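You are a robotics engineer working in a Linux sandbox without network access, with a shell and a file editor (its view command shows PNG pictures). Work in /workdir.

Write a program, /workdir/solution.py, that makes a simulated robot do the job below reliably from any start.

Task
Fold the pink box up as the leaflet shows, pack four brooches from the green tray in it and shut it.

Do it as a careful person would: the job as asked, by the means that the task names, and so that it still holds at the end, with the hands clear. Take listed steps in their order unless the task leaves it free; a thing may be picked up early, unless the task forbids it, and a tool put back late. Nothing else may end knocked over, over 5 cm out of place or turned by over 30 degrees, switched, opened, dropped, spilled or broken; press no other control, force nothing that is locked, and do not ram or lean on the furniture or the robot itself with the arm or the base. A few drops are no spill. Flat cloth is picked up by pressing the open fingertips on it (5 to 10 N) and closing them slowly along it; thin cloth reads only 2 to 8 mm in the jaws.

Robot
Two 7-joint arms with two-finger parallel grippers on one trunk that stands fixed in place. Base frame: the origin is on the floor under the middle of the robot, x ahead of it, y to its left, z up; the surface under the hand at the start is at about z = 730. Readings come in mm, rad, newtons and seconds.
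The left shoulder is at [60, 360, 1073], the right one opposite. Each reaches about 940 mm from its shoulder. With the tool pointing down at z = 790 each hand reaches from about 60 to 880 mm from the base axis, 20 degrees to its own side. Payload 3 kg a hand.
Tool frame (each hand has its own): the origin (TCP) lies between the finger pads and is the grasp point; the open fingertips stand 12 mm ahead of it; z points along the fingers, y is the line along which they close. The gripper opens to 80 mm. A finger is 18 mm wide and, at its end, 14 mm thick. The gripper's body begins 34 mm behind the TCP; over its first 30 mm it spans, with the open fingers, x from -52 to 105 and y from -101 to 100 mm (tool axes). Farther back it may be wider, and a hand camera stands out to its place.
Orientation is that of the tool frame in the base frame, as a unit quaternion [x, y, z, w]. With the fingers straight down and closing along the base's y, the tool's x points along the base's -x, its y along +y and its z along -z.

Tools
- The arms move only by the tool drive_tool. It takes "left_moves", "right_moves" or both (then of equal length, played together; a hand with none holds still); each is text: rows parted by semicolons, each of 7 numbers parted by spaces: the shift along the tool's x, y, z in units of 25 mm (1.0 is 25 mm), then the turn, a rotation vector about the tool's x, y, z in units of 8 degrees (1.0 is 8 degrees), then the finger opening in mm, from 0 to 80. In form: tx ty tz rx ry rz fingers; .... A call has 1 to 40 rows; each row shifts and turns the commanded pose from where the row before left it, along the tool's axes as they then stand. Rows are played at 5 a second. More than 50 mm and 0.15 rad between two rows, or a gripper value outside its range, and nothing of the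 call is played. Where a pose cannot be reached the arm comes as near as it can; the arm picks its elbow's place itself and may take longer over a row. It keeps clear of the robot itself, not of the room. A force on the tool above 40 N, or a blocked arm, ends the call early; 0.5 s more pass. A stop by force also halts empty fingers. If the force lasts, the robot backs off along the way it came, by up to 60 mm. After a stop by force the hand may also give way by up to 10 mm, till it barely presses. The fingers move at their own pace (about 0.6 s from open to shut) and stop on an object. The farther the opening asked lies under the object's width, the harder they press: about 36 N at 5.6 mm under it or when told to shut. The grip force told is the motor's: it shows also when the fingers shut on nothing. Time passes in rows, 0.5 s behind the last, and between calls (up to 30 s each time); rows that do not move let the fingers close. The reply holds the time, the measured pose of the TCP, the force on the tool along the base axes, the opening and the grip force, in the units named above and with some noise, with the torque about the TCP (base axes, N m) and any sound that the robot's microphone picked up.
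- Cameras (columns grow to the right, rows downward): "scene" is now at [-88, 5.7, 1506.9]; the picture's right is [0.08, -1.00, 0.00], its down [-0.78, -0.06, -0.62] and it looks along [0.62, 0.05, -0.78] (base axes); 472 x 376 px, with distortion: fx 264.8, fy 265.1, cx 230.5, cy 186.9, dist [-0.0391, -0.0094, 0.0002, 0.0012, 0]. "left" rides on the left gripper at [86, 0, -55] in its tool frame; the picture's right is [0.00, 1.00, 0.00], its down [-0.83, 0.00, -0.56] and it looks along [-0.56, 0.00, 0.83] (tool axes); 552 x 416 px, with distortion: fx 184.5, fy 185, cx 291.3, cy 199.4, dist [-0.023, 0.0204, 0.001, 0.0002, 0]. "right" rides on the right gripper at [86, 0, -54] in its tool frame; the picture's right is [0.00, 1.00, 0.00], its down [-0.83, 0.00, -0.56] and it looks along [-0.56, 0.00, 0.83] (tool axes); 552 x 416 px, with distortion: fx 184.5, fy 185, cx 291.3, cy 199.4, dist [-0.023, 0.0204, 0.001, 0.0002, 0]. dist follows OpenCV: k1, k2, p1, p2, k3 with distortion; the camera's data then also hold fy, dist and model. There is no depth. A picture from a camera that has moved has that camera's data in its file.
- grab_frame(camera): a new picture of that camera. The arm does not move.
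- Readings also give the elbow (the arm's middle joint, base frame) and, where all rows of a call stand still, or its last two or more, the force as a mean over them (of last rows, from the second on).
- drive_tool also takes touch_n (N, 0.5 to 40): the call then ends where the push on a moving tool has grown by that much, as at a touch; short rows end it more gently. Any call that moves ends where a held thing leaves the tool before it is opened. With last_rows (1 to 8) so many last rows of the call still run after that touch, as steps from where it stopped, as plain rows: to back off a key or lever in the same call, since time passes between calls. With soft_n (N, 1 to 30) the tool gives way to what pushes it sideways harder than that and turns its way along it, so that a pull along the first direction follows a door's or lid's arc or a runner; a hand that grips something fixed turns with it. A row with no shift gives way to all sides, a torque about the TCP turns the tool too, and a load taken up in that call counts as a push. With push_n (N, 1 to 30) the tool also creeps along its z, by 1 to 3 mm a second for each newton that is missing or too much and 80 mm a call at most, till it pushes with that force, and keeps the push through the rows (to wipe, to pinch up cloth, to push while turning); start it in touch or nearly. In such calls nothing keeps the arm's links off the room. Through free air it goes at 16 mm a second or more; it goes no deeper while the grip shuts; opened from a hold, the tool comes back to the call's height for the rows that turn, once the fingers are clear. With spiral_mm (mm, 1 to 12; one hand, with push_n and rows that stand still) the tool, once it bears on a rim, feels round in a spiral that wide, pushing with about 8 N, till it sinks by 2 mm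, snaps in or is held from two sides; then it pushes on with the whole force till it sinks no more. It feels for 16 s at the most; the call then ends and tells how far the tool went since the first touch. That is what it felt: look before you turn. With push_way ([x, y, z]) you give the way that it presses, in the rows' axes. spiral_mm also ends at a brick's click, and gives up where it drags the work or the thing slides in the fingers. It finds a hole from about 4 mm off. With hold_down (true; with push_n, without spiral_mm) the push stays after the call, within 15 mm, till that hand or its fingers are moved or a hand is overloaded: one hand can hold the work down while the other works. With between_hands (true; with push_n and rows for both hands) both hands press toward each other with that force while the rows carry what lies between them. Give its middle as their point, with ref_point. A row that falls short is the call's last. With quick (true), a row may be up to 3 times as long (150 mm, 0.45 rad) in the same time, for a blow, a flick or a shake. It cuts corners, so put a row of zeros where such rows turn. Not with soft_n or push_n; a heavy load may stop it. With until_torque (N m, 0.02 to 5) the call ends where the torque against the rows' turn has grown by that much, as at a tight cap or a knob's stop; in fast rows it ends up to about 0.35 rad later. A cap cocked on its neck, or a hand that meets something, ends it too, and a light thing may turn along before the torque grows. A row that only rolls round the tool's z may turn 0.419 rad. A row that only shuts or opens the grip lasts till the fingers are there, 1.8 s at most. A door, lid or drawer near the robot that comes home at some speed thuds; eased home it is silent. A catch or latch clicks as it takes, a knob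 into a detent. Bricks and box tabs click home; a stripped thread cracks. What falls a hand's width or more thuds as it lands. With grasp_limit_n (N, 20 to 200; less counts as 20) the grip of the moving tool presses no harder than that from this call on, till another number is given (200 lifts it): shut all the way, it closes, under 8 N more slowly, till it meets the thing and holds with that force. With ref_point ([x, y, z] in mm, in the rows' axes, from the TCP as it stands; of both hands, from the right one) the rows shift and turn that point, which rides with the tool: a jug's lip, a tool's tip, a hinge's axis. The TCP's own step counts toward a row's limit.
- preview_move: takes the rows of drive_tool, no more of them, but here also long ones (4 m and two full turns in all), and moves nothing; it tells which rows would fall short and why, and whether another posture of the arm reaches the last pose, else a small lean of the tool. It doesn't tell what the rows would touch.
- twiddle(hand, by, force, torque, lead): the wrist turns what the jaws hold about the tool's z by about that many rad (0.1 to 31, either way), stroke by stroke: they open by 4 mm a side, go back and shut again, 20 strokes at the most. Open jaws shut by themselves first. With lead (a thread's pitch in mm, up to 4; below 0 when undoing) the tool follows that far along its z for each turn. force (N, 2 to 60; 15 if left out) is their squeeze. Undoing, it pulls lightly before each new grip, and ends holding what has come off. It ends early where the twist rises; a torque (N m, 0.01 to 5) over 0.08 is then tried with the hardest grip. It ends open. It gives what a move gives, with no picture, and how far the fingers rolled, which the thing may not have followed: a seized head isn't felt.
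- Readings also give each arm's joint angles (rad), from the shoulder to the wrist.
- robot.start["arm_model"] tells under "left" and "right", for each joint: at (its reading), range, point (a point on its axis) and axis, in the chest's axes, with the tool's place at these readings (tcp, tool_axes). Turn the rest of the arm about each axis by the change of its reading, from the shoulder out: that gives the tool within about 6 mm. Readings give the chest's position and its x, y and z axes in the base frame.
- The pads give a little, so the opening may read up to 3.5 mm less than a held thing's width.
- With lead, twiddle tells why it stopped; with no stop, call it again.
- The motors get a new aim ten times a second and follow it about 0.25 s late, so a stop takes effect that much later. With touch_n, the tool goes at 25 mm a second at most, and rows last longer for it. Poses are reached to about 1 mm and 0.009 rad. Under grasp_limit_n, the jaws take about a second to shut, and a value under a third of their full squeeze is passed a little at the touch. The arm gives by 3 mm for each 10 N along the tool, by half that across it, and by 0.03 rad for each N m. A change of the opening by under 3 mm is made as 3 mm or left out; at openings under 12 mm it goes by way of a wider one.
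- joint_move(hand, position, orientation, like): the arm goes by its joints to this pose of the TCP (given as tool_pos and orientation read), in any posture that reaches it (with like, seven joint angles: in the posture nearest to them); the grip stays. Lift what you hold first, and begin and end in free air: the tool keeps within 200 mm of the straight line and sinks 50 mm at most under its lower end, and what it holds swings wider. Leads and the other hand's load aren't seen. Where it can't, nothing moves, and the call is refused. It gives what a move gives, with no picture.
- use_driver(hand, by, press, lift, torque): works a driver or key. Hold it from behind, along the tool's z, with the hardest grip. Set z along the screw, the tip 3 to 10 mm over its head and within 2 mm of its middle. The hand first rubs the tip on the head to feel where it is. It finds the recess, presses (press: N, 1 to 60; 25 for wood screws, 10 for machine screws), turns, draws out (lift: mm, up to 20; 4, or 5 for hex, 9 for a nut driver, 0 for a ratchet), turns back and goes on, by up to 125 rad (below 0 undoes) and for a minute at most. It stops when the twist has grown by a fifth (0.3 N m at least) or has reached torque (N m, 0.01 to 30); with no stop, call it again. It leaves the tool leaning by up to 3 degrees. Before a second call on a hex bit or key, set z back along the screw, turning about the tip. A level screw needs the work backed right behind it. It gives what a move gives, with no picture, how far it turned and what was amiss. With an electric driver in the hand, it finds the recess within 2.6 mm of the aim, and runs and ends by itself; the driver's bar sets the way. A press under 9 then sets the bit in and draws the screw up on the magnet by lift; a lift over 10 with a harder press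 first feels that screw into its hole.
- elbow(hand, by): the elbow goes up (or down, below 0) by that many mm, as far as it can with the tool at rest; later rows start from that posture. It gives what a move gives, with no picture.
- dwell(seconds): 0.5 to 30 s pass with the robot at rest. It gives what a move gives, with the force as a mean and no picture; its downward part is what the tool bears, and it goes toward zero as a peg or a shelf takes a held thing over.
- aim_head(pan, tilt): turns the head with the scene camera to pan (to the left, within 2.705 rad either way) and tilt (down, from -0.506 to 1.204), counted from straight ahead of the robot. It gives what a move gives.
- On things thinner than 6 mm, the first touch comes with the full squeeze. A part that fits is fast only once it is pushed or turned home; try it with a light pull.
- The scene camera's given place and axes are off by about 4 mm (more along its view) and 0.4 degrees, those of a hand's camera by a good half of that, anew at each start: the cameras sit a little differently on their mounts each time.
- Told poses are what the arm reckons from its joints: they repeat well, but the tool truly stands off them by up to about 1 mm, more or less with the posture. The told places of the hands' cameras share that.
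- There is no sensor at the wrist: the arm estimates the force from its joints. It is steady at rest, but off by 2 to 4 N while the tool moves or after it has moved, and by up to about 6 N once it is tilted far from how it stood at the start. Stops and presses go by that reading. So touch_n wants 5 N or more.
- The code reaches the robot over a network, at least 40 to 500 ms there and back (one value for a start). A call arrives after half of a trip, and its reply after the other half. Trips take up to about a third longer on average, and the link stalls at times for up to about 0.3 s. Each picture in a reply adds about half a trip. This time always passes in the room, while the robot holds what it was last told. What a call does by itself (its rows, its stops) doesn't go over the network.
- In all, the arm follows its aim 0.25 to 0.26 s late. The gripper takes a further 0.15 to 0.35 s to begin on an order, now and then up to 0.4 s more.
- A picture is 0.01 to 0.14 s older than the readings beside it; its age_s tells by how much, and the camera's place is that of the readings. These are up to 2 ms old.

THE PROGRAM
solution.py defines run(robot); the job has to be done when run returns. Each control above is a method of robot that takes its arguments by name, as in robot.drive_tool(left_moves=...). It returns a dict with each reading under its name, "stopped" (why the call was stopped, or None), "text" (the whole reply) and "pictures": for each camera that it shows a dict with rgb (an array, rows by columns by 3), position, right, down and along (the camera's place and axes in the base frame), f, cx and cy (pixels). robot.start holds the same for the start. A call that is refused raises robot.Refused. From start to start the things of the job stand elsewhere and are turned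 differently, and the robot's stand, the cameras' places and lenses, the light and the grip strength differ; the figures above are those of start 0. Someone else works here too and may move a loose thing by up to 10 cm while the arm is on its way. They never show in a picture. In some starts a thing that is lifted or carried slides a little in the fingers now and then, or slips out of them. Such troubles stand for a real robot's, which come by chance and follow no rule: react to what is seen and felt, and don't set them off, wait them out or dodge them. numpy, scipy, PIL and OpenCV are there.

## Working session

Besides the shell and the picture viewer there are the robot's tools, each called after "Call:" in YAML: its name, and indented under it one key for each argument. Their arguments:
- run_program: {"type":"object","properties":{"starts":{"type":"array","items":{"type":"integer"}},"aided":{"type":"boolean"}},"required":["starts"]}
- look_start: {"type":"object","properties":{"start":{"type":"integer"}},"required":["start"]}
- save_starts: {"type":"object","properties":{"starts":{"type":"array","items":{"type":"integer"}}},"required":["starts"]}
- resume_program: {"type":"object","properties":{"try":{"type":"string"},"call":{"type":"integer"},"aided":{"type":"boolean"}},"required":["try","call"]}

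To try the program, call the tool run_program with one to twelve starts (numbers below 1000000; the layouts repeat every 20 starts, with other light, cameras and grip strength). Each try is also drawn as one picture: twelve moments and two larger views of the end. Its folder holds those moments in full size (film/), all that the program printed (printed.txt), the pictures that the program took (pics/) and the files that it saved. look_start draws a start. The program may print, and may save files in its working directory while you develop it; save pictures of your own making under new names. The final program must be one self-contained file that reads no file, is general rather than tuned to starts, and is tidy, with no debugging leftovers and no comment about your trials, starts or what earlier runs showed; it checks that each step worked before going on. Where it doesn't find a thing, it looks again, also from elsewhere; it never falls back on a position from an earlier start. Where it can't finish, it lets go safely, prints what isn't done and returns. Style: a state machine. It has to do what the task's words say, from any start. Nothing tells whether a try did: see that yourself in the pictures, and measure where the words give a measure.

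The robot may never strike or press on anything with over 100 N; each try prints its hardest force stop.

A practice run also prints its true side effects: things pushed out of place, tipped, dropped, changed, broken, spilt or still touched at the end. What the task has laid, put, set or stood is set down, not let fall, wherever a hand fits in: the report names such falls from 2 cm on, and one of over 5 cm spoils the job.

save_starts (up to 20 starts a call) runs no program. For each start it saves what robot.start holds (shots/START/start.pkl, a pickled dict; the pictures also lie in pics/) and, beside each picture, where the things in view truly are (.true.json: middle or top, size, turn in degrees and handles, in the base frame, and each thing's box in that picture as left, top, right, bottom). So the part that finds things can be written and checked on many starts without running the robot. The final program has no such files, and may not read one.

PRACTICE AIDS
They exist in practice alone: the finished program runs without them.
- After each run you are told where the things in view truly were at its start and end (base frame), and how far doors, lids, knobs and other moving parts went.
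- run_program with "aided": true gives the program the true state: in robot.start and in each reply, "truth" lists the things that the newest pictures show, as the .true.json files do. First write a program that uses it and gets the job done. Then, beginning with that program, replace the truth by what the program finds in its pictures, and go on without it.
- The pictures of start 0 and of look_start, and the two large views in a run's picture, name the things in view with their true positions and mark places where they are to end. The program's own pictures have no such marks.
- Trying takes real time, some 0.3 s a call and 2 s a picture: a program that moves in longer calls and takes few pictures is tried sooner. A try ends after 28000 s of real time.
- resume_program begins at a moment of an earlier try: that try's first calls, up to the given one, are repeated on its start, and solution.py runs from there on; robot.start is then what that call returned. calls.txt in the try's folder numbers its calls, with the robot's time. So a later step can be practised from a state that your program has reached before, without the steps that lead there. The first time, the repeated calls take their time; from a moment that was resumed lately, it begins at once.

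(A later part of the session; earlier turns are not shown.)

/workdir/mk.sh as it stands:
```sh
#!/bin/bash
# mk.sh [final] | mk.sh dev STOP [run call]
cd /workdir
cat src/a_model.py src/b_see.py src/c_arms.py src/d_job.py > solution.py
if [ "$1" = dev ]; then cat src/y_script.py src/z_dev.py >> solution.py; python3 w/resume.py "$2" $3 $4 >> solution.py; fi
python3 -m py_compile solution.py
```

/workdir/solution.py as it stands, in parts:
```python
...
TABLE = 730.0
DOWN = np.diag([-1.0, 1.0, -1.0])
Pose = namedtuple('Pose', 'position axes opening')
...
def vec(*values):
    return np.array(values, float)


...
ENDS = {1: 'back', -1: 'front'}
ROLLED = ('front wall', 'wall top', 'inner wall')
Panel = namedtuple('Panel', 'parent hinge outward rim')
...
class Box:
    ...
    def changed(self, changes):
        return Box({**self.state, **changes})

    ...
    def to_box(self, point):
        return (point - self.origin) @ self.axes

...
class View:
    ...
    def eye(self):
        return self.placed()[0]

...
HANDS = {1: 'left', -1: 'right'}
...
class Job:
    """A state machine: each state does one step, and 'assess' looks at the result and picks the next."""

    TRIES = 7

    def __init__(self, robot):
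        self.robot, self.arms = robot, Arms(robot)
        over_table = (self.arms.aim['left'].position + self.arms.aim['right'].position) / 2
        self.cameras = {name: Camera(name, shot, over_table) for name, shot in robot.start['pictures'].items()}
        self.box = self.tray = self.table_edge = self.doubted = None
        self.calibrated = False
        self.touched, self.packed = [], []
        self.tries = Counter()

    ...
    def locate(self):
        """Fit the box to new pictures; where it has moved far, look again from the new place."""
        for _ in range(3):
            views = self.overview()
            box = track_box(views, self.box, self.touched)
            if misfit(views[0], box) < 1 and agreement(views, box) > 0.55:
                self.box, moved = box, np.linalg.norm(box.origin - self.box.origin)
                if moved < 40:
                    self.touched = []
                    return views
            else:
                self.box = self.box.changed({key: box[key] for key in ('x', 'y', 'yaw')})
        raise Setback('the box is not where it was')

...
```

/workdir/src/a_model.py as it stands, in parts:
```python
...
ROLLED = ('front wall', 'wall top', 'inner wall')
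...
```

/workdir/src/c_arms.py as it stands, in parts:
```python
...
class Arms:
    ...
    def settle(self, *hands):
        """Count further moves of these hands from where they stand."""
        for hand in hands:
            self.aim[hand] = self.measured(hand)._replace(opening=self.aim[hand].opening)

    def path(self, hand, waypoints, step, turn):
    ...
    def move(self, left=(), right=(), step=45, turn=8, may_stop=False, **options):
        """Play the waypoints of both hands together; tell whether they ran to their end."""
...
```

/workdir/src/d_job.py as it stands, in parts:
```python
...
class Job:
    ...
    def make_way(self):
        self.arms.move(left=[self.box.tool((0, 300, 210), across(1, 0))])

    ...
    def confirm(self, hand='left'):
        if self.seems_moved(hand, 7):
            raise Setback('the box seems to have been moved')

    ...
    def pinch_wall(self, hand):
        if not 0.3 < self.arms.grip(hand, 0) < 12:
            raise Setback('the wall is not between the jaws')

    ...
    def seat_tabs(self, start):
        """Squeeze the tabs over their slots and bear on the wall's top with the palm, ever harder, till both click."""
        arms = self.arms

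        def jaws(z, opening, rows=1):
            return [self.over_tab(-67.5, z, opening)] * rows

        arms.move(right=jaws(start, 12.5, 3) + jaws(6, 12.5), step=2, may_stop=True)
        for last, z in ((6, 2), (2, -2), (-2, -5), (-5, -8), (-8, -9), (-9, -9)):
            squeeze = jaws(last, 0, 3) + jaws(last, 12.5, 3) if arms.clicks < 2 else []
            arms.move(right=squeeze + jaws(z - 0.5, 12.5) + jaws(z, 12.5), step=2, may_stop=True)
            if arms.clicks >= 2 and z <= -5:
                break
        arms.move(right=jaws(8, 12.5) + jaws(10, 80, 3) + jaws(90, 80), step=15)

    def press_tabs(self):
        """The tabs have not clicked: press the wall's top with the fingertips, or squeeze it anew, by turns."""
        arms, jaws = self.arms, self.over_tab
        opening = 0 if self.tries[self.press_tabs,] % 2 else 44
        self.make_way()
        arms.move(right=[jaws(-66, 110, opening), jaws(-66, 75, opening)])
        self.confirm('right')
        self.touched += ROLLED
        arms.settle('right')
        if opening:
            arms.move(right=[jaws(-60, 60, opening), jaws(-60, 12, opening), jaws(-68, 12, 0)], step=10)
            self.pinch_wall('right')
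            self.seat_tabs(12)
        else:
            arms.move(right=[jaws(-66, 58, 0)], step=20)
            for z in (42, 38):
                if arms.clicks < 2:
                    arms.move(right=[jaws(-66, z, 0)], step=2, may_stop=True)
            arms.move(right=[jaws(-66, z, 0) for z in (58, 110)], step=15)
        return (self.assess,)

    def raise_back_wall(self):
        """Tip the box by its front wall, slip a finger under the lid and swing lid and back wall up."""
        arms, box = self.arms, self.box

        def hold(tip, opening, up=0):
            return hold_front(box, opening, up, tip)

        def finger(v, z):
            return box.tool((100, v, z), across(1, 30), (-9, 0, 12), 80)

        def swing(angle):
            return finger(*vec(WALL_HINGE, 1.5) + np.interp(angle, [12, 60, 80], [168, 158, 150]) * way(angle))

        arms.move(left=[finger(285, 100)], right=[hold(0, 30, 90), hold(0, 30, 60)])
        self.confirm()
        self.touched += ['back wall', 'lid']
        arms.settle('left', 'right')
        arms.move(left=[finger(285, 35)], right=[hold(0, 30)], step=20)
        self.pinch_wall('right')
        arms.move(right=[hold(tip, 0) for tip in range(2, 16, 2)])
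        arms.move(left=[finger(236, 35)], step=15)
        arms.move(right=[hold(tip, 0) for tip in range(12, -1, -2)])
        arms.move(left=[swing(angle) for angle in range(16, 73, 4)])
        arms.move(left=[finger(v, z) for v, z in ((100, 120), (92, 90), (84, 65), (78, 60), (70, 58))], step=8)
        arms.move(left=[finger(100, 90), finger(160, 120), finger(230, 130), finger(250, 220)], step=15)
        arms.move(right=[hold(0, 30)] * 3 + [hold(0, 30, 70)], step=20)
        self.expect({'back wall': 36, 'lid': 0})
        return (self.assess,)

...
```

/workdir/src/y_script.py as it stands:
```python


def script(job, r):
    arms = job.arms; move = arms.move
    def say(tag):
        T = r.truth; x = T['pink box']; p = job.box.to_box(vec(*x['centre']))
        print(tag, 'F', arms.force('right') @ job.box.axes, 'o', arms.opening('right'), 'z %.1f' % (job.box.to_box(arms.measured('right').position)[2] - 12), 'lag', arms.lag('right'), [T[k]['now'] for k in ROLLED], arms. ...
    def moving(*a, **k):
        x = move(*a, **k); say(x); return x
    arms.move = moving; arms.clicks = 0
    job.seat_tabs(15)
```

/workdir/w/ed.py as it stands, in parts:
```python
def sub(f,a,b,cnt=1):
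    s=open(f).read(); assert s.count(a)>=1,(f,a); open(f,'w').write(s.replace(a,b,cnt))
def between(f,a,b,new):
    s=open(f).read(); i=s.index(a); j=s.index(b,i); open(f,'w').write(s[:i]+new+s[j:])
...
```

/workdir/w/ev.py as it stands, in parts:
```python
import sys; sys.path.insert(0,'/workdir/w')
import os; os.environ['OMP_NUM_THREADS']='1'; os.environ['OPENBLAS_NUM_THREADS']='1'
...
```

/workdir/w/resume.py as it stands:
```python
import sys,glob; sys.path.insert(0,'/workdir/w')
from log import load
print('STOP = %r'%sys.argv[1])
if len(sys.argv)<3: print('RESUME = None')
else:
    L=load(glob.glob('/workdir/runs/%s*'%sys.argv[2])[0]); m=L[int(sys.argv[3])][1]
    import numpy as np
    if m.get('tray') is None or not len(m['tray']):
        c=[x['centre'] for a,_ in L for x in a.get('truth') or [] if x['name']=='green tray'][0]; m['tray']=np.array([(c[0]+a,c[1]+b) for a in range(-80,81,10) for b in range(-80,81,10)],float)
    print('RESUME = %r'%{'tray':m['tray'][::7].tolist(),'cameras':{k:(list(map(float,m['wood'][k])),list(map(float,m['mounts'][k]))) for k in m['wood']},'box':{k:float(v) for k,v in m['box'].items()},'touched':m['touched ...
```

```bash
cd /workdir && cat src/b_see.py
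```

```text
# --------------------------------------------------------------- perception

def colour_logs(rgb):
    """Red and blue against green as logarithms, which shade and exposure leave alone."""
    logs = np.log(cv2.GaussianBlur(rgb.astype(np.float32), (0, 0), 0.6) + 4)
    return np.dstack([logs[..., 0] - logs[..., 1], logs[..., 2] - logs[..., 1]])


class Camera:
    """What is learnt of a camera: the table's colour in it, and how it sits on its mount."""

    def __init__(self, name, shot, over_table):
        self.name, self.mount, self.wood = name, np.zeros(6), vec(0.21, -0.31)
        grid = over_table[0] + np.arange(-100, 150, 4), over_table[1] + np.arange(-400, 400, 4)
        view = View(self, shot)
        logs = view.from_above(colour_logs(shot['rgb']), *grid, 0)[view.from_above(view.clear, *grid, 0) > 0.9]
        for radius in (0.2, 0.15, 0.1, 0.06, 0.06):
            near = np.linalg.norm(logs - self.wood, axis=1) < radius
            if near.any():
                self.wood = np.median(logs[near], axis=0)


class View:
    """One picture, as maps of how pink, wooden, purple and green each pixel is."""

    FINGER_SLOPE = 0.245

    def __init__(self, camera, shot):
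        self.camera, self.shot = camera, shot
        self.axes = np.array([shot['right'], shot['down'], shot['along']], float)
        logs, self.light = colour_logs(shot['rgb']), cv2.GaussianBlur(shot['rgb'].astype(np.float32), (0, 0), 0.6)
        red, blue = np.moveaxis(logs - camera.wood.astype(np.float32), 2, 0)
        paleness = np.clip((self.light[..., 0] - 205) / 40, 0, 0.9)  # a highlight washes the colour out
        self.purple = np.clip((blue - 0.55) / 0.25, 0, 1) * (red > -0.05)
        self.pink = np.clip((red + 0.55 * blue + paleness * (logs[..., 0] + 0.55 * logs[..., 1])) / 0.34, 0, 1.2)
        self.wood = (np.hypot(red / 0.1, blue / 0.15) < 1).astype(np.float32)
        self.green = ((red < -0.33) & (blue < 0.03)).astype(np.float32)
        self.clear = np.ones_like(self.pink)
        if camera.name != 'scene':
            self.clear[int(shot['cy'] + self.FINGER_SLOPE * shot['f']):] = 0
        self.evidence = self.clear * (1.5 * np.minimum(self.pink, 1) - 0.5 - 0.5 * self.wood)

    def placed(self, mount=None):
        mount = self.camera.mount if mount is None else mount
        return self.shot['position'] + mount[:3] @ self.axes, turn_about(mount[3:], 1) @ self.axes

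    @property
    def eye(self):
        return self.placed()[0]

    def project(self, points, mount=None):
        eye, axes = self.placed(mount)
        local = (points - eye) @ axes.T
        x, y = np.moveaxis(local[..., :2] / np.maximum(local[..., 2:], 5), -1, 0)
        k1, k2, p1, p2, k3 = self.shot['dist']
        r2 = np.minimum(x * x + y * y, 4)
        gain = 1 + r2 * (k1 + r2 * (k2 + r2 * k3))
        x, y = (x * gain + 2 * p1 * x * y + p2 * (r2 + 2 * x * x),
                y * gain + 2 * p2 * x * y + p1 * (r2 + 2 * y * y))
        return np.stack([self.shot['f'] * x + self.shot['cx'], self.shot['fy'] * y + self.shot['cy']], -1)

    def from_above(self, layer, xs, ys, height):
        """A map of this picture resampled on a level grid; rows follow xs, columns ys."""
        x, y = np.meshgrid(xs, ys, indexing='ij')
        return sample(layer, self.project(np.dstack([x, y, np.full(x.shape, TABLE + height)])))

    def near(self, box):
        """The pixels that look at the table round the box."""
        rows, columns = np.indices(self.pink.shape)
        rays = np.dstack([(columns - self.shot['cx']) / self.shot['f'], (rows - self.shot['cy']) / self.shot['fy'],
                          np.ones(rows.shape)]) @ self.axes
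        u, v, _ = np.moveaxis(box.to_box(self.eye + rays * (TABLE - self.eye[2]) / np.minimum(rays[..., 2:], -1e-3)), 2, 0)
        return (np.abs(u) < 180) & (np.abs(v - 60) < 300)

    def silhouette(self, box):
        return paint(self.pink.shape, [self.project(face) for face in box.faces(self.eye)])


def sample(layer, pixels):
    pixels = pixels.astype(np.float32)
    return cv2.remap(layer, pixels[..., 0], pixels[..., 1], cv2.INTER_LINEAR)


def paint(shape, polygons):
    mask = np.zeros(shape, np.uint8)
    for polygon in polygons:
        cv2.fillPoly(mask, [np.round(np.clip(polygon, -1e4, 1e4) * 16).astype(np.int32)], 1, shift=4)
    return mask.astype(np.float32)


def support(views, box):
    return sum(float((view.silhouette(box) * view.evidence).sum()) for view in views)


def search_box(views, box, reach, turns, unsure=()):
    """Slide and turn the box over the table until its panels, but for the unsure ones, cover the most pink."""
    cell, half = 4.0, 90
    span = np.arange(-half - reach // cell, half + reach // cell + 1) * cell
    maps = [view.from_above(view.evidence, box['x'] + span, box['y'] + span, CARD) for view in views]
    found = []
    for turn in turns:
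        turned, scores = box.changed({'yaw': box['yaw'] + turn}), 0
        for view, evidence in zip(views, maps):
            eye = view.eye
            shadows = [eye + (face - eye) * (TABLE + CARD - eye[2]) / np.minimum(face[:, 2:] - eye[2], -1)
                       for name, face in zip(PANELS, turned.faces(eye)) if name not in unsure]
            shape = paint((2 * half + 1,) * 2, [(s - box.origin)[:, 1::-1] / cell + half for s in shadows])
            scores = scores + cv2.matchTemplate(evidence, shape, cv2.TM_CCORR)
        _, score, _, (column, row) = cv2.minMaxLoc(scores)
        found.append((score, {'x': box['x'] + span[row + half], 'y': box['y'] + span[column + half],
                              'yaw': turned['yaw']}))
    return box.changed(max(found, key=lambda item: item[0])[1])


def scan_folds(views, box, names):
    """Try each of these folds through its whole range; where the views can't tell, keep it."""
    for name in names:
        if name == ROLLED[0]:
            trials = [dict(zip(ROLLED, angle * vec(*shares))) for angle in range(0, 91, 10)
                      for shares in ((1, 1, 1), (1, 1, 0.2), (1, 0.3, 0.2))]
        elif name not in ROLLED:
            trials = [{name: angle} for angle in range(-50 if 'ear' in name else 0, 111, 5)]
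        else:
            continue
        box = max(map(box.changed, [{}, *trials]),
                  key=lambda trial: support(views, trial) - 0.7 * abs(trial[name] - box[name]))
    return box


def rim_pixels(view, box, mount=None):
    """The middle of each piece of rim in the picture, and its outward normal."""
    middles, normals = [], []
    for face in box.faces(view.eye):
        start = view.project(face, mount)
        end = np.roll(start, -1, 0)
        sense = np.sign(np.sum(start[:, 0] * end[:, 1] - start[:, 1] * end[:, 0]))
        middles.append((start + end) / 2)
        normals.append(sense * (end - start)[:, ::-1] * (1, -1))
    normals = np.vstack(normals)
    return np.vstack(middles), normals / (np.linalg.norm(normals, axis=1, keepdims=True) + 1e-9)


def match_edges(view, box, reach):
    """For the rim pieces on the silhouette: index, normal, and the pink edge's place and offset."""
    middles, normals = rim_pixels(view, box)
    probes = middles[:, None] + normals[:, None] * vec(-3, 2.5, 5)[:, None]
    covered, clear = sample(view.silhouette(box), probes), sample(view.clear, probes)
    index = np.flatnonzero((covered[:, 0] > 0.9) & (covered[:, 1:].max(1) < 0.1) & (clear.min(1) > 0.9))
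    middles, normals = middles[index], normals[index]
    if not len(index):
        return index, normals, np.zeros(0), np.zeros(0)
    steps = np.arange(-reach - 3, reach + 3.1, 0.5, dtype=np.float32)
    lines = middles[:, None] + normals[:, None] * steps[:, None]
    kernel = np.float32([[1, 2, 2, 1, 0, -1, -2, -2, -1]]) / 6
    drop = cv2.filter2D(sample(view.pink, lines), -1, kernel) * (sample(view.clear, lines) > 0.9)
    best = 5 + np.argmax((drop * (1 - 0.3 * (steps / reach) ** 2))[:, 5:-5], axis=1)
    before, peak, after = (drop[np.arange(len(index)), best + k] for k in (-1, 0, 1))
    offsets = steps[best] + np.clip(0.25 * (after - before) / (2 * peak - before - after + 1e-6), -0.5, 0.5)
    offsets[peak < 0.3] = 100
    return index, normals, np.sum(middles * normals, 1) + offsets, offsets


def fit_box(views, box, folds, cameras=(), reaches=(12, 8, 5, 3, 3)):
    """Fit the box's place, its folds (name: leeway) and these cameras' mounts to the pink edges."""
    keys = ['x', 'y', 'yaw', *folds]
    spread = vec(20, 20, 5, *folds.values(), *[2, 2, 2, 0.3, 0.3, 0.3] * len(cameras))
    prior = vec(*[box[key] for key in keys], *np.zeros(6 * len(cameras)))
    trust = [1 if cameras or view is views[0] else 0.2 for view in views]  # the first view is the one from above

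    def unpack(values):
        return box.changed(dict(zip(keys, values))), dict(zip(cameras, values[len(keys):].reshape(-1, 6)))

    def errors(values, matches):
        trial, mounts = unpack(values)
        return np.concatenate([np.sum(rim_pixels(view, trial, mounts.get(view.camera))[0][index] * normals, 1) - edge
                               for view, (index, normals, edge, _) in zip(views, matches)])

    values = prior.copy()
    for reach in (*reaches, None):
        fitted, mounts = unpack(values)
        for camera, mount in mounts.items():
            camera.mount = mount
        if reach is None:
            return fitted
        matches = [match_edges(view, fitted, reach) for view in views]
        error = errors(values, matches)
        slopes = np.stack([(errors(values + 0.01 * nudge, matches) - error) / 0.01 for nudge in np.diag(spread)], 1)
        step, weight = np.zeros(len(values)), np.repeat(trust, [len(match[0]) for match in matches])
        for scale in np.maximum((reach, reach / 2, reach / 4), 3 if cameras else 0):
            weighted = weight * slopes.T / (1 + ((error + slopes @ step) / scale) ** 2) ** 2
            step = np.linalg.solve(weighted @ slopes + np.eye(len(step)), (prior - values) / spread - weighted @ error)
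        values = values + step * spread


def agreement(views, box):
    """The share of the box's silhouette that has a pink edge right on it."""
    offsets = np.concatenate([match_edges(view, box, 3)[3] for view in views])
    return np.sum(np.abs(offsets) < 1.5) / max(len(offsets), 20)


def misfit(view, box, slack=3):
    """Mean width of bare table inside the box's silhouette and of pink just outside it, beyond a slack in pixels."""
    shape = view.silhouette(box)
    core, near, far = cv2.erode(shape, disc(slack)), cv2.dilate(shape, disc(slack)), cv2.dilate(shape, disc(slack + 12))
    wrong = core * view.wood + (far - near) * (view.pink > 0.7) * (view.purple < 0.5) * view.near(box)
    return (wrong * view.clear).sum() / max(((near - core) * view.clear).sum() / (2 * slack), 100)


def fit_folds(views, box, unsure):
    """Fit the box's place and the unsure folds; the others stay as they are known."""
    leeway = {name: 10 if name in unsure else 1.5 for name in PANELS if name in unsure or abs(box[name]) > 3}
    fitted = fit_box(views, box, dict.fromkeys(leeway, 1), reaches=(12, 6))
    fitted = fit_box(views, scan_folds(views, fitted, unsure), leeway, reaches=(8, 5, 3, 3))
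    return fitted.changed({name: box[name] for name in PANELS if name not in unsure})


def track_box(views, box, touched):
    """Fit the box where it was; failing that, round about; failing that, with more of its folds changed."""
    def quality(fit):
        return agreement(views, fit) - 0.1 * misfit(views[0], fit)

    best = fit_folds(views, box, touched)
    for unsure in (touched, ()):
        if quality(best) < 0.75:
            moved = search_box(views, box, 130, range(-30, 31, 3), unsure)
            best = max(best, fit_folds(views, moved, touched), key=quality)
    if quality(best) < 0.75:
        off = [name for name in PANELS if PANELS[name].parent
               and support(views, scan_folds(views, best, [name])) > support(views, best) + 300]
        off += ROLLED if ROLLED[0] in off else ()
        best = max(best, fit_folds(views, best, [name for name in PANELS if name in off + touched]), key=quality)
    return best


def disc(radius):
    return cv2.getStructuringElement(cv2.MORPH_ELLIPSE, (2 * radius + 1,) * 2)


def find_table_edge(view):
    """The x at which the table top begins."""
    xs, ys = np.arange(150, 900, 2), np.arange(-200, 500, 4)
    top = np.uint8(view.from_above(np.maximum(view.wood, view.pink), xs, ys, 0) > 0.5)
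    return float(np.median(xs[cv2.erode(top, np.ones((30, 1), np.uint8), anchor=(0, 0)).argmax(0)]))


def find_tray(view):
    """The points (x, y) that the green tray covers; none where it is not in sight."""
    xs, ys = np.arange(250, 1000, 4), np.arange(-700, 700, 4)
    green = np.uint8(view.from_above(view.green, xs, ys, 7) > 0.5)
    green = cv2.morphologyEx(cv2.morphologyEx(green, cv2.MORPH_OPEN, disc(1)), cv2.MORPH_CLOSE, disc(6))
    count, labels, stats, _ = cv2.connectedComponentsWithStats(green)
    if count < 2 or stats[1:, cv2.CC_STAT_AREA].max() < 300:
        return np.zeros((0, 2))
    rows, columns = np.nonzero(labels == 1 + stats[1:, cv2.CC_STAT_AREA].argmax())
    return np.stack([xs[rows], ys[columns]], 1).astype(float)


BROOCH_RADIUS, BLOSSOM_RADIUS, BLOSSOM_HEIGHT = 18.5, 16.0, 19.5


def find_brooches(view, around, reach):
    """The brooches within reach of a point, the nearest first: purple blossoms, or their dark green backs."""
    cell = 1.5
    xs, ys = (np.arange(middle - reach, middle + reach, cell) for middle in around[:2])
    purple, green, light, seen = (view.from_above(layer * view.clear, xs, ys, BLOSSOM_HEIGHT)
                                  for layer in (view.purple, view.green, view.green * view.light[..., 1], 1))

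    def mean(layer, radius):
        shape = np.float32(disc(round(radius / cell)))
        return cv2.filter2D(layer, -1, shape / shape.sum())

    purple[mean(purple, 55) > 0.6] = 0
    off_tray, rimmed = mean(green, 40) < 0.3, mean(purple, BROOCH_RADIUS + 4) > 0.03
    alone = off_tray & (mean(seen, 25) > 0.99)
    backs = green * (off_tray | (light * mean(green, 40) < 0.7 * mean(light, 40)))
    found = []
    for with_backs in (0, 1):
        for _ in range(8):
            body = purple + with_backs * backs
            cover = mean(body, BLOSSOM_RADIUS) * (alone | rimmed)
            if cover.max() < 0.45:
                break
            row, column = np.unravel_index(cover.argmax(), cover.shape)
            place = vec(xs[row], ys[column], TABLE)
            for _ in range(6):
                distance = np.hypot(*np.meshgrid(xs - place[0], ys - place[1], indexing='ij'))
                weight = body * (distance < BROOCH_RADIUS) + 1e-9
                place[:2] = weight.sum(1) @ xs / weight.sum(), weight.sum(0) @ ys / weight.sum()
            found.append(place)
            purple[distance < BROOCH_RADIUS + 5] = backs[distance < BROOCH_RADIUS + 5] = 0
    return sorted(found, key=lambda place: np.linalg.norm(place[:2] - around[:2]))
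```

```bash
cd /workdir && cat w/ed.py && cat > /tmp/e1.py <<'EOF'
import sys; sys.path.insert(0, '/workdir/w')
from ed import *
sub(D, '''        for last, z in ((6, 2), (2, -2), (-2, -5), (-5, -8), (-8, -9), (-9, -9)):
            squeeze = jaws(last, 0, 3) + jaws(last, 12.5, 3) if arms.clicks < 2 else []
''', '''        for high, z in ((6, 2), (2, -2), (-2, -5), (-5, -8), (11, -8), (-8, -9), (11, -9), (-9, -9)):
            squeeze = jaws(high, 12.5) + jaws(high, 0, 3) + jaws(high, 12.5, 3) if arms.clicks < 2 else []
''')
between(D, '    def press_tabs(self):', '    def raise_back_wall(self):', '''    def press_tabs(self):
        """The tabs have not clicked: take the front wall between the jaws anew."""
        arms, jaws = self.arms, self.over_tab
        self.make_way()
        arms.move(right=[jaws(-66, 110, 44), jaws(-66, 75, 44)])
        self.confirm('right')
        self.touched += ROLLED
        arms.settle('right')
        arms.move(right=[jaws(-60, 60, 44), jaws(-60, 12, 44), jaws(-68, 12, 0)], step=10)
        self.pinch_wall('right')
        self.seat_tabs(12)
        return (self.assess,)

''')
EOF
python3 /tmp/e1.py && sed -n '/def seat_tabs/,/def raise_back_wall/p' src/d_job.py && cat runs/069_start40/dev.txt | cut -c1-200 | sed -n 8,16p; sed -n 148,162p runs/069_start40/calls.txt | cut -c1-150
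```

```text
def sub(f,a,b,cnt=1):
    s=open(f).read(); assert s.count(a)>=1,(f,a); open(f,'w').write(s.replace(a,b,cnt))
def between(f,a,b,new):
    s=open(f).read(); i=s.index(a); j=s.index(b,i); open(f,'w').write(s[:i]+new+s[j:])
A,B,C,D,Z=['/workdir/src/'+x for x in ('a_model.py','b_see.py','c_arms.py','d_job.py','z_dev.py')]
    def seat_tabs(self, start):
        """Squeeze the tabs over their slots and bear on the wall's top with the palm, ever harder, till both click."""
        arms = self.arms

        def jaws(z, opening, rows=1):
            return [self.over_tab(-67.5, z, opening)] * rows

        arms.move(right=jaws(start, 12.5, 3) + jaws(6, 12.5), step=2, may_stop=True)
        for high, z in ((6, 2), (2, -2), (-2, -5), (-5, -8), (11, -8), (-8, -9), (11, -9), (-9, -9)):
            squeeze = jaws(high, 12.5) + jaws(high, 0, 3) + jaws(high, 12.5, 3) if arms.clicks < 2 else []
            arms.move(right=squeeze + jaws(z - 0.5, 12.5) + jaws(z, 12.5), step=2, may_stop=True)
            if arms.clicks >= 2 and z <= -5:
                break
        arms.move(right=jaws(8, 12.5) + jaws(10, 80, 3) + jaws(90, 80), step=15)

    def press_tabs(self):
        """The tabs have not clicked: take the front wall between the jaws anew."""
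        arms, jaws = self.arms, self.over_tab
        self.make_way()
        arms.move(right=[jaws(-66, 110, 44), jaws(-66, 75, 44)])
        self.confirm('right')
        self.touched += ROLLED
        arms.settle('right')
        arms.move(right=[jaws(-60, 60, 44), jaws(-60, 12, 44), jaws(-68, 12, 0)], step=10)
        self.pinch_wall('right')
        self.seat_tabs(12)
        return (self.assess,)

    def raise_back_wall(self):
[123 t226] fold_ear -1 1 m0.0 a0.92 true 459 200 y0 err 1.5 -1.9 -0.1 | fs 81/82 fbe 89/90 ffe 99/87 ns 84/83 nbe -26/-26 nfe 90/86
[137 t252] lock_front m0.0 a0.93 true 461 199 y0 err 0.4 -1.7 -0.5 | fs 81/82 fbe 89/90 ffe 99/87 ns 84/84 nbe 89/91 nfe 90/86
[164 t313] press_tabs m0.0 a0.93 true 462 197 y0 err 0.7 -0.3 -0.8 | fw 90/90 wt 90/70 iw 90/108 fs 90/88 fbe 89/89 ffe 90/90 ns 90/88 nbe 89/90 nfe 90/90
[175 t331] press_tabs m0.0 a0.89 true 463 197 y-1 err 0.0 -0.0 0.2 | fw 90/90 wt 90/70 iw 90/108 fs 90/88 fbe 89/89 ffe 90/90 ns 90/88 nbe 89/90 nfe 90/90
[189 t358] slide_box m0.0 a0.92 true 463 198 y-1 err -0.1 -0.7 -0.1 | fw 90/89 wt 90/87 iw 90/92 fs 90/89 fbe 89/89 ffe 90/90 ns 90/89 nbe 89/90 nfe 90/90
[201 t380] fold_wing 1 m0.0 a0.88 true 431 91 y0 err 0.2 -0.7 -0.6 | fw 90/89 wt 90/86 iw 90/93 fs 90/89 fbe 89/89 ffe 90/90 ns 90/89 nbe 89/90 nfe 90/90
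[226 t423] fold_wing -1 m0.0 a0.86 true 432 91 y0 err 1.0 -0.1 0.1 | fw 90/89 wt 90/86 iw 90/93 fs 90/89 fw 89/89 fbe 89/89 ffe 90/90 ns 90/89 nbe 89/90 nfe 90/90
[251 t466] fold_flap m0.0 a0.94 true 433 92 y0 err 0.3 -0.6 -0.6 | fw 90/89 wt 90/86 iw 90/93 fs 90/89 fw 89/89 fbe 89/89 ffe 90/90 ns 90/89 nw 89/88 nbe 89/90 nfe 90/90
[274 t512] raise_back_wall m0.0 a0.93 true 433 92 y-1 err 0.2 -0.2 -0.0 | fw 90/89 wt 90/86 iw 90/93 flap 71/70 fs 90/89 fw 89/89 fbe 89/89 ffe 90/90 ns 90/89 nw 89/88 nbe 89/90 nfe 90/90
148 279.2 s drive_tool
149 281.0 s drive_tool
150 282.1 s drive_tool
151 284.7 s drive_tool
152 286.7 s drive_tool
153 289.3 s drive_tool
154 292.1 s drive_tool
155 295.0 s drive_tool
156 297.8 s drive_tool
157 300.4 s drive_tool
158 303.5 s drive_tool
159 306.1 s drive_tool
160 308.9 s drive_tool
161 311.9 s drive_tool
162 313.3 s drive_tool
```

```bash
cd /workdir && ./mk.sh dev script 069_start40 151 && echo ok
```

```text
ok
```

Call:
resume_program:
  try: "069_start40"
  call: 152
  aided: true

```text
start 40: the program ran to its end; ended at 298 s after 5 calls; force stops 1, the hardest at 46 N; side effects: none; picture: runs/070_start40/film.png
truly, at the start (base frame, mm): pink box middle [476.0, 255.0, 731.0], turned 5.0 degrees; brooch middle [493.0, -148.0, 746.0], turned 128.0 degrees; pink box inside top [476.0, 257.0, 733.0], turned 5.0 degrees; brooch middle [552.0, -103.0, 746.0], turned -152.0 degrees; brooch middle [539.0, -208.0, 746.0], turned 168.0 degrees; brooch middle [599.0, -162.0, 746.0], turned -112.0 degrees; green tray middle [546.0, -155.0, 735.0], turned -52.0 degrees; pink box right back ear middle [573.0, 360.0, 731.0], turned to 0.0 degrees (shut 90.0, open 0.0); pink box right side middle [582.0, 265.0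, 731.0], turned to -0.0 degrees (shut 90.0, open 0.0); box leaflet middle [824.0, 328.0, 863.0], turned -75.0 degrees; pink box back wall middle [467.0, 351.0, 731.0], turned to -0.0 degrees (shut 90.0, open 0.0); pink box right lid wing middle [554.0, 453.0, 731.0], turned to 0.0 degrees (shut 90.0, open 0.0); pink box right front ear middle [591.0, 168.0, 731.0], turned to -0.0 degrees (shut 90.0, open 0.0); pink box lid middle [459.0, 442.0, 731.0], turned to 0.0 degrees (shut 90.0, open 0.0); pink box front wall middle [485.0, 159.0, 731.0], turned to -0.0 degrees (shut 90.0, open 0.0); pink box wall top middle [487.0, 132.0, 731.0], turned to -0.0 degrees (shut 90.0, open 0.0)
truly, at the end (base frame, mm): pink box middle [464.0, 198.0, 732.0], turned -1.0 degrees; brooch middle [493.0, -148.0, 746.0], turned 128.0 degrees; pink box inside top [464.0, 199.0, 733.0], turned -1.0 degrees; brooch middle [552.0, -103.0, 746.0], turned -152.0 degrees; brooch middle [539.0, -208.0, 746.0], turned 168.0 degrees; brooch middle [599.0, -162.0, 746.0], turned -112.0 degrees; pink box wall top middle [462.0, 129.0, 781.0], turned to 88.2 degrees (shut 90.0, open 0.0); pink box right front ear middle [515.0, 128.0, 756.0], turned to 89.6 degrees (shut 90.0, open 0.0); pink box inner wall middle [463.0, 133.0, 757.0], turned to 91.0 degrees (shut 90.0, open 0.0); pink box front wall middle [462.0, 126.0, 756.0], turned to 89.4 degrees (shut 90.0, open 0.0); pink box right side middle [546.0, 196.0, 756.0], turned to 89.1 degrees (shut 90.0, open 0.0); pink box left front ear middle [410.0, 130.0, 756.0], turned to 89.6 degrees (shut 90.0, open 0.0); pink box right lid wing middle [563.0, 386.0, 732.0], turned to 0.2 degrees (shut 90.0, open 0.0); pink box right back ear middle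 [519.0, 265.0, 756.0], turned to 88.8 degrees (shut 90.0, open 0.0); pink box lid middle [467.0, 385.0, 731.0], turned to 0.1 degrees (shut 90.0, open 0.0); pink box left side middle [382.0, 199.0, 756.0], turned to 89.1 degrees (shut 90.0, open 0.0)
truly, parts that move: pink box right back ear turns from 90 (shut) to 0 (open) degrees: 0 at the start, -37.6 to 172 on the way, 88.8 at the end; pink box right side turns from 90 (shut) to 0 (open) degrees: -0 at the start, -0 to 149.7 on the way, 89.1 at the end; pink box back wall turns from 90 (shut) to 0 (open) degrees: -0 at the start, -0.3 to 0.1 on the way, 0.1 at the end; pink box right lid wing turns from 90 (shut) to 0 (open) degrees: 0 at the start, 0 to 0.2 on the way, 0.2 at the end; pink box right front ear turns from 90 (shut) to 0 (open) degrees: -0 at the start, -37.6 to 160.4 on the way, 89.6 at the end; pink box lid turns from 90 (shut) to 0 (open) degrees: 0 at the start, 0 to 0.1 on the way, 0.1 at the end; pink box front wall turns from 90 (shut) to 0 (open) degrees: -0 at the start, -0 to 92 on the way, 89.4 at the end; pink box wall top turns from 90 (shut) to 0 (open) degrees: -0 at the start, -0.1 to 97.1 on the way, 88.2 at the end
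True F [0.2 0.4 7.6] o 14.0 z 9.1 lag [ 0.8 -0.1  3.1] [89.4, 71.2, 102.5] 0 
True F [-1.2  0.3 11.4] o 12.0 z 6.8 lag [1.1 0.7 4.8] [90.1, 80.8, 98.3] 2 
True F [-2.3 -1.1 18.5] o 12.5 z 6.0 lag [1.4 1.1 8. ] [90.5, 84.9, 94.2] 2 
True F [-3.6 -2.7 22.9] o 12.8 z 5.6 lag [ 1.5  1.3 10.6] [90.5, 88.0, 91.1] 2 
True F [ 1.1  1.6 -1. ] o 79.5 z 87.4 lag [ 0.2 -1.2 -2.6] [89.4, 88.2, 91.0] 2
```

```bash
cd /workdir && ./mk.sh dev script 066_start38 150 && echo ok
```

```text
ok
```

Call:
resume_program:
  try: "066_start38"
  call: 151
  aided: true

```text
start 38: the program ran to its end; ended at 296 s after 5 calls; force stops 0; side effects: none; picture: runs/071_start38/film.png
truly, at the start (base frame, mm): pink box middle [573.0, 254.0, 731.0], turned -9.0 degrees; brooch middle [558.0, -191.0, 746.0], turned -105.0 degrees; pink box inside top [573.0, 256.0, 733.0], turned -9.0 degrees; brooch middle [486.0, -171.0, 746.0], turned -25.0 degrees; brooch middle [506.0, -99.0, 746.0], turned 15.0 degrees; brooch middle [578.0, -119.0, 746.0], turned -65.0 degrees; pink box back wall middle [587.0, 349.0, 731.0], turned to -0.0 degrees (shut 90.0, open 0.0); box leaflet middle [817.0, 264.0, 863.0], turned -93.0 degrees; pink box right back ear middle [692.0, 333.0, 731.0], turned to 0.0 degrees (shut 90.0, open 0.0); pink box right side middle [678.0, 238.0, 731.0], turned to -0.0 degrees (shut 90.0, open 0.0); pink box lid middle [601.0, 439.0, 731.0], turned to 0.0 degrees (shut 90.0, open 0.0); pink box right lid wing middle [696.0, 428.0, 731.0], turned to 0.0 degrees (shut 90.0, open 0.0); pink box left back ear middle [483.0, 364.0, 731.0], turned to 0.0 degrees (shut 90.0, open 0.0); pink box left side middle [468.0, 270.0, 731.0], turned to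 -0.0 degrees (shut 90.0, open 0.0); pink box front wall middle [559.0, 159.0, 731.0], turned to -0.0 degrees (shut 90.0, open 0.0); pink box right front ear middle [664.0, 142.0, 731.0], turned to -0.0 degrees (shut 90.0, open 0.0)
truly, at the end (base frame, mm): pink box middle [460.0, 197.0, 732.0], turned 2.0 degrees; brooch middle [558.0, -191.0, 746.0], turned -105.0 degrees; pink box inside top [460.0, 199.0, 733.0], turned 2.0 degrees; brooch middle [486.0, -171.0, 746.0], turned -25.0 degrees; brooch middle [506.0, -99.0, 746.0], turned 15.0 degrees; brooch middle [578.0, -119.0, 746.0], turned -65.0 degrees; pink box wall top middle [462.0, 129.0, 781.0], turned to 87.8 degrees (shut 90.0, open 0.0); pink box right front ear middle [515.0, 131.0, 756.0], turned to 89.6 degrees (shut 90.0, open 0.0); pink box inner wall middle [462.0, 133.0, 757.0], turned to 91.3 degrees (shut 90.0, open 0.0); pink box front wall middle [462.0, 126.0, 756.0], turned to 89.4 degrees (shut 90.0, open 0.0); pink box right side middle [542.0, 200.0, 756.0], turned to 89.1 degrees (shut 90.0, open 0.0); pink box right lid wing middle [549.0, 391.0, 732.0], turned to 0.2 degrees (shut 90.0, open 0.0); pink box right back ear middle [512.0, 267.0, 756.0], turned to 89.9 degrees (shut 90.0, open 0.0); pink box lid middle [453.0, 385.0, 732.0], turned to 0.0 degrees (shut 90.0, open 0.0); pink box left side middle [378.0, 195.0, 756.0], turned to 89.1 degrees (shut 90.0, open 0.0); pink box back wall middle [457.0, 294.0, 732.0], turned to -0.0 degrees (shut 90.0, open 0.0)
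truly, parts that move: pink box back wall turns from 90 (shut) to 0 (open) degrees: -0 at the start, -0.5 to -0 on the way, -0 at the end; pink box right back ear turns from 90 (shut) to 0 (open) degrees: 0 at the start, 0 to 90.2 on the way, 89.9 at the end; pink box right side turns from 90 (shut) to 0 (open) degrees: -0 at the start, -0 to 89.1 on the way, 89.1 at the end; pink box lid turns from 90 (shut) to 0 (open) degrees: 0 at the start, 0 to 0 on the way, 0 at the end; pink box right lid wing turns from 90 (shut) to 0 (open) degrees: 0 at the start, 0 to 0.2 on the way, 0.2 at the end; pink box left back ear turns from 90 (shut) to 0 (open) degrees: 0 at the start, 0 to 0 on the way, 0 at the end; pink box left side turns from 90 (shut) to 0 (open) degrees: -0 at the start, -0 to 89.1 on the way, 89.1 at the end; pink box front wall turns from 90 (shut) to 0 (open) degrees: -0 at the start, -0 to 90.5 on the way, 89.4 at the end
True F [-3.6 -4.7 16.8] o 12.2 z 9.6 lag [ 0.3 -0.4  3.6] [90.4, 56.0, 119.3] 0 
True F [-6.7 -4.  20.5] o 13.0 z 8.2 lag [0.7 1.9 6.2] [90.5, 68.7, 107.4] 0 
True F [-4.9 -2.8 26. ] o 12.0 z 8.1 lag [ 0.8  2.4 10.1] [90.0, 69.8, 108.5] 0 
True F [-4.  -0.8 27.1] o 13.0 z 6.2 lag [ 0.9  3.6 11.2] [90.2, 88.1, 92.3] 2 
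True F [-2.2 -1.6 -1.1] o 80.0 z 86.7 lag [-0.2 -0.3 -3.3] [89.4, 87.8, 91.3] 2
```

```bash
cd /workdir && ./mk.sh && awk 'length>120{print FILENAME": "FNR": "length": "$0}' src/[a-d]*.py; python3 -m pyflakes solution.py 2>&1 | head; python3 - <<'EOF'
import ast, re, collections
src=open('/workdir/solution.py').read()
t=ast.parse(src)
names=collections.Counter(re.findall(r'[A-Za-z_][A-Za-z_0-9]*', src))
for n in ast.walk(t):
    if isinstance(n,(ast.FunctionDef,ast.ClassDef)) and names[n.name]<2: print('unused def',n.name)
    if isinstance(n,ast.Name) and isinstance(n.ctx,ast.Store) and names[n.id]<2: print('unused name',n.id)
    if isinstance(n,ast.FunctionDef):
        used={m.id for m in ast.walk(n) if isinstance(m,ast.Name) and isinstance(m.ctx,ast.Load)}
        for a in n.args.args:
            if a.arg not in used and a.arg!='self': print('unused arg',n.name,a.arg)
        for m in ast.walk(n):
            if isinstance(m,ast.Name) and isinstance(m.ctx,ast.Store) and m.id not in used and m.id!='_': print('unused local',n.name,m.id)
EOF
sed -n 290,312p src/d_job.py
```

```text
src/b_see.py: 72: 123:         u, v, _ = np.moveaxis(box.to_box(self.eye + rays * (TABLE - self.eye[2]) / np.minimum(rays[..., 2:], -1e-3)), 2, 0)
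src/d_job.py: 68: 121:             self.arms.move(**{hand: [Pose(vec(520, side * 430, TABLE + 300), DOWN, 80)] for side, hand in HANDS.items()})
src/d_job.py: 214: 121:             places += [start.changed({key: start[key] + share * (target[key] - start[key]) for key in ('x', 'y', 'yaw')})
python3.13: No module named pyflakes
unused def __getitem__
unused arg stow_brooch number
        """Fold a panel up and past its place, for it springs back, while the right hand holds the card down."""
        arms, depth, at = self.arms, crease.depth, crease.pusher
        flat = self.box[crease.name] < 18
        arms.move(left=[crease.lifter(-14, 80) if flat else at(depth + 18, 80)],
                  right=[self.parked(self.box.axes.T @ holder.axes)])
        self.confirm()
        self.touched.append(crease.name)
        skim = self.skim_height(crease) if flat else None
        arms.move(right=[lifted(holder, height) for height in (55, 40, 25, 8)])
        arms.settle('right')
        arms.move(right=[lifted(holder, -press)], step=3)
        hinge = self.lift_edge(crease, skim) if flat else 0
        arms.move(left=[at(hinge + depth + out, z) for out, z in ((18, 24), (11, 12), (8, 4), (0, 4))], step=8)
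        arms.move(left=[at(*on_panel(hinge, depth - 1.5, angle, -12)) for angle in range(24, 73, 6)])
        finish(hinge)
        arms.move(right=[lifted(holder, 10), lifted(holder, 70)], step=25)

    def sideways(self, name, side, hinge, depth, lift_at, push_at):
        box = self.box

        def finger(v):
            return lambda out, z: box.tool((side * (hinge + out), v, z), across(1, 24), (9, -14 * side, 12))
```

```bash
cd /workdir && cat > /tmp/e2.py <<'EOF'
import sys; sys.path.insert(0, '/workdir/w')
from ed import *
sub(B, '''        u, v, _ = np.moveaxis(box.to_box(self.eye + rays * (TABLE - self.eye[2]) / np.minimum(rays[..., 2:], -1e-3)), 2, 0)
''', '''        on_table = self.eye + rays * (TABLE - self.eye[2]) / np.minimum(rays[..., 2:], -1e-3)
        u, v, _ = np.moveaxis(box.to_box(on_table), 2, 0)
''')
sub(D, '''            self.arms.move(**{hand: [Pose(vec(520, side * 430, TABLE + 300), DOWN, 80)] for side, hand in HANDS.items()})
''', '''            aside = {hand: [Pose(vec(520, side * 430, TABLE + 300), DOWN, 80)] for side, hand in HANDS.items()}
            self.arms.move(**aside)
''')
sub(D, '''            places += [start.changed({key: start[key] + share * (target[key] - start[key]) for key in ('x', 'y', 'yaw')})
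''', '''            places += [start.changed({key: start[key] + share * (target[key] - start[key]) for key in PLACE})
''')
sub(D, "{key: box[key] for key in ('x', 'y', 'yaw')}", "{key: box[key] for key in PLACE}")
sub(B, "keys = ['x', 'y', 'yaw', *folds]", "keys = [*PLACE, *folds]")
sub(A, "ROLLED = (", "PLACE = ('x', 'y', 'yaw')\nROLLED = (")
sub(D, '''    """A state machine: each state does one step, and 'assess' looks at the result and picks the next."""
''', '''    """A state machine: each state does one step, and 'assess' looks at the result and picks the next.

    A state is a method with its arguments; each may be tried TRIES times before the job is given up.
    """
''')
EOF
python3 /tmp/e2.py && ./mk.sh dev '' && python3 w/fake.py 5 2>&1 | tail -5; ./mk.sh && awk 'length>120' solution.py; wc -l solution.py; cp solution.py w/final_v1.py; grep -n "pickle\|open(" solution.py
```

```text
The box is folded, packed and shut.
press_tabs*3
1273 solution.py
```

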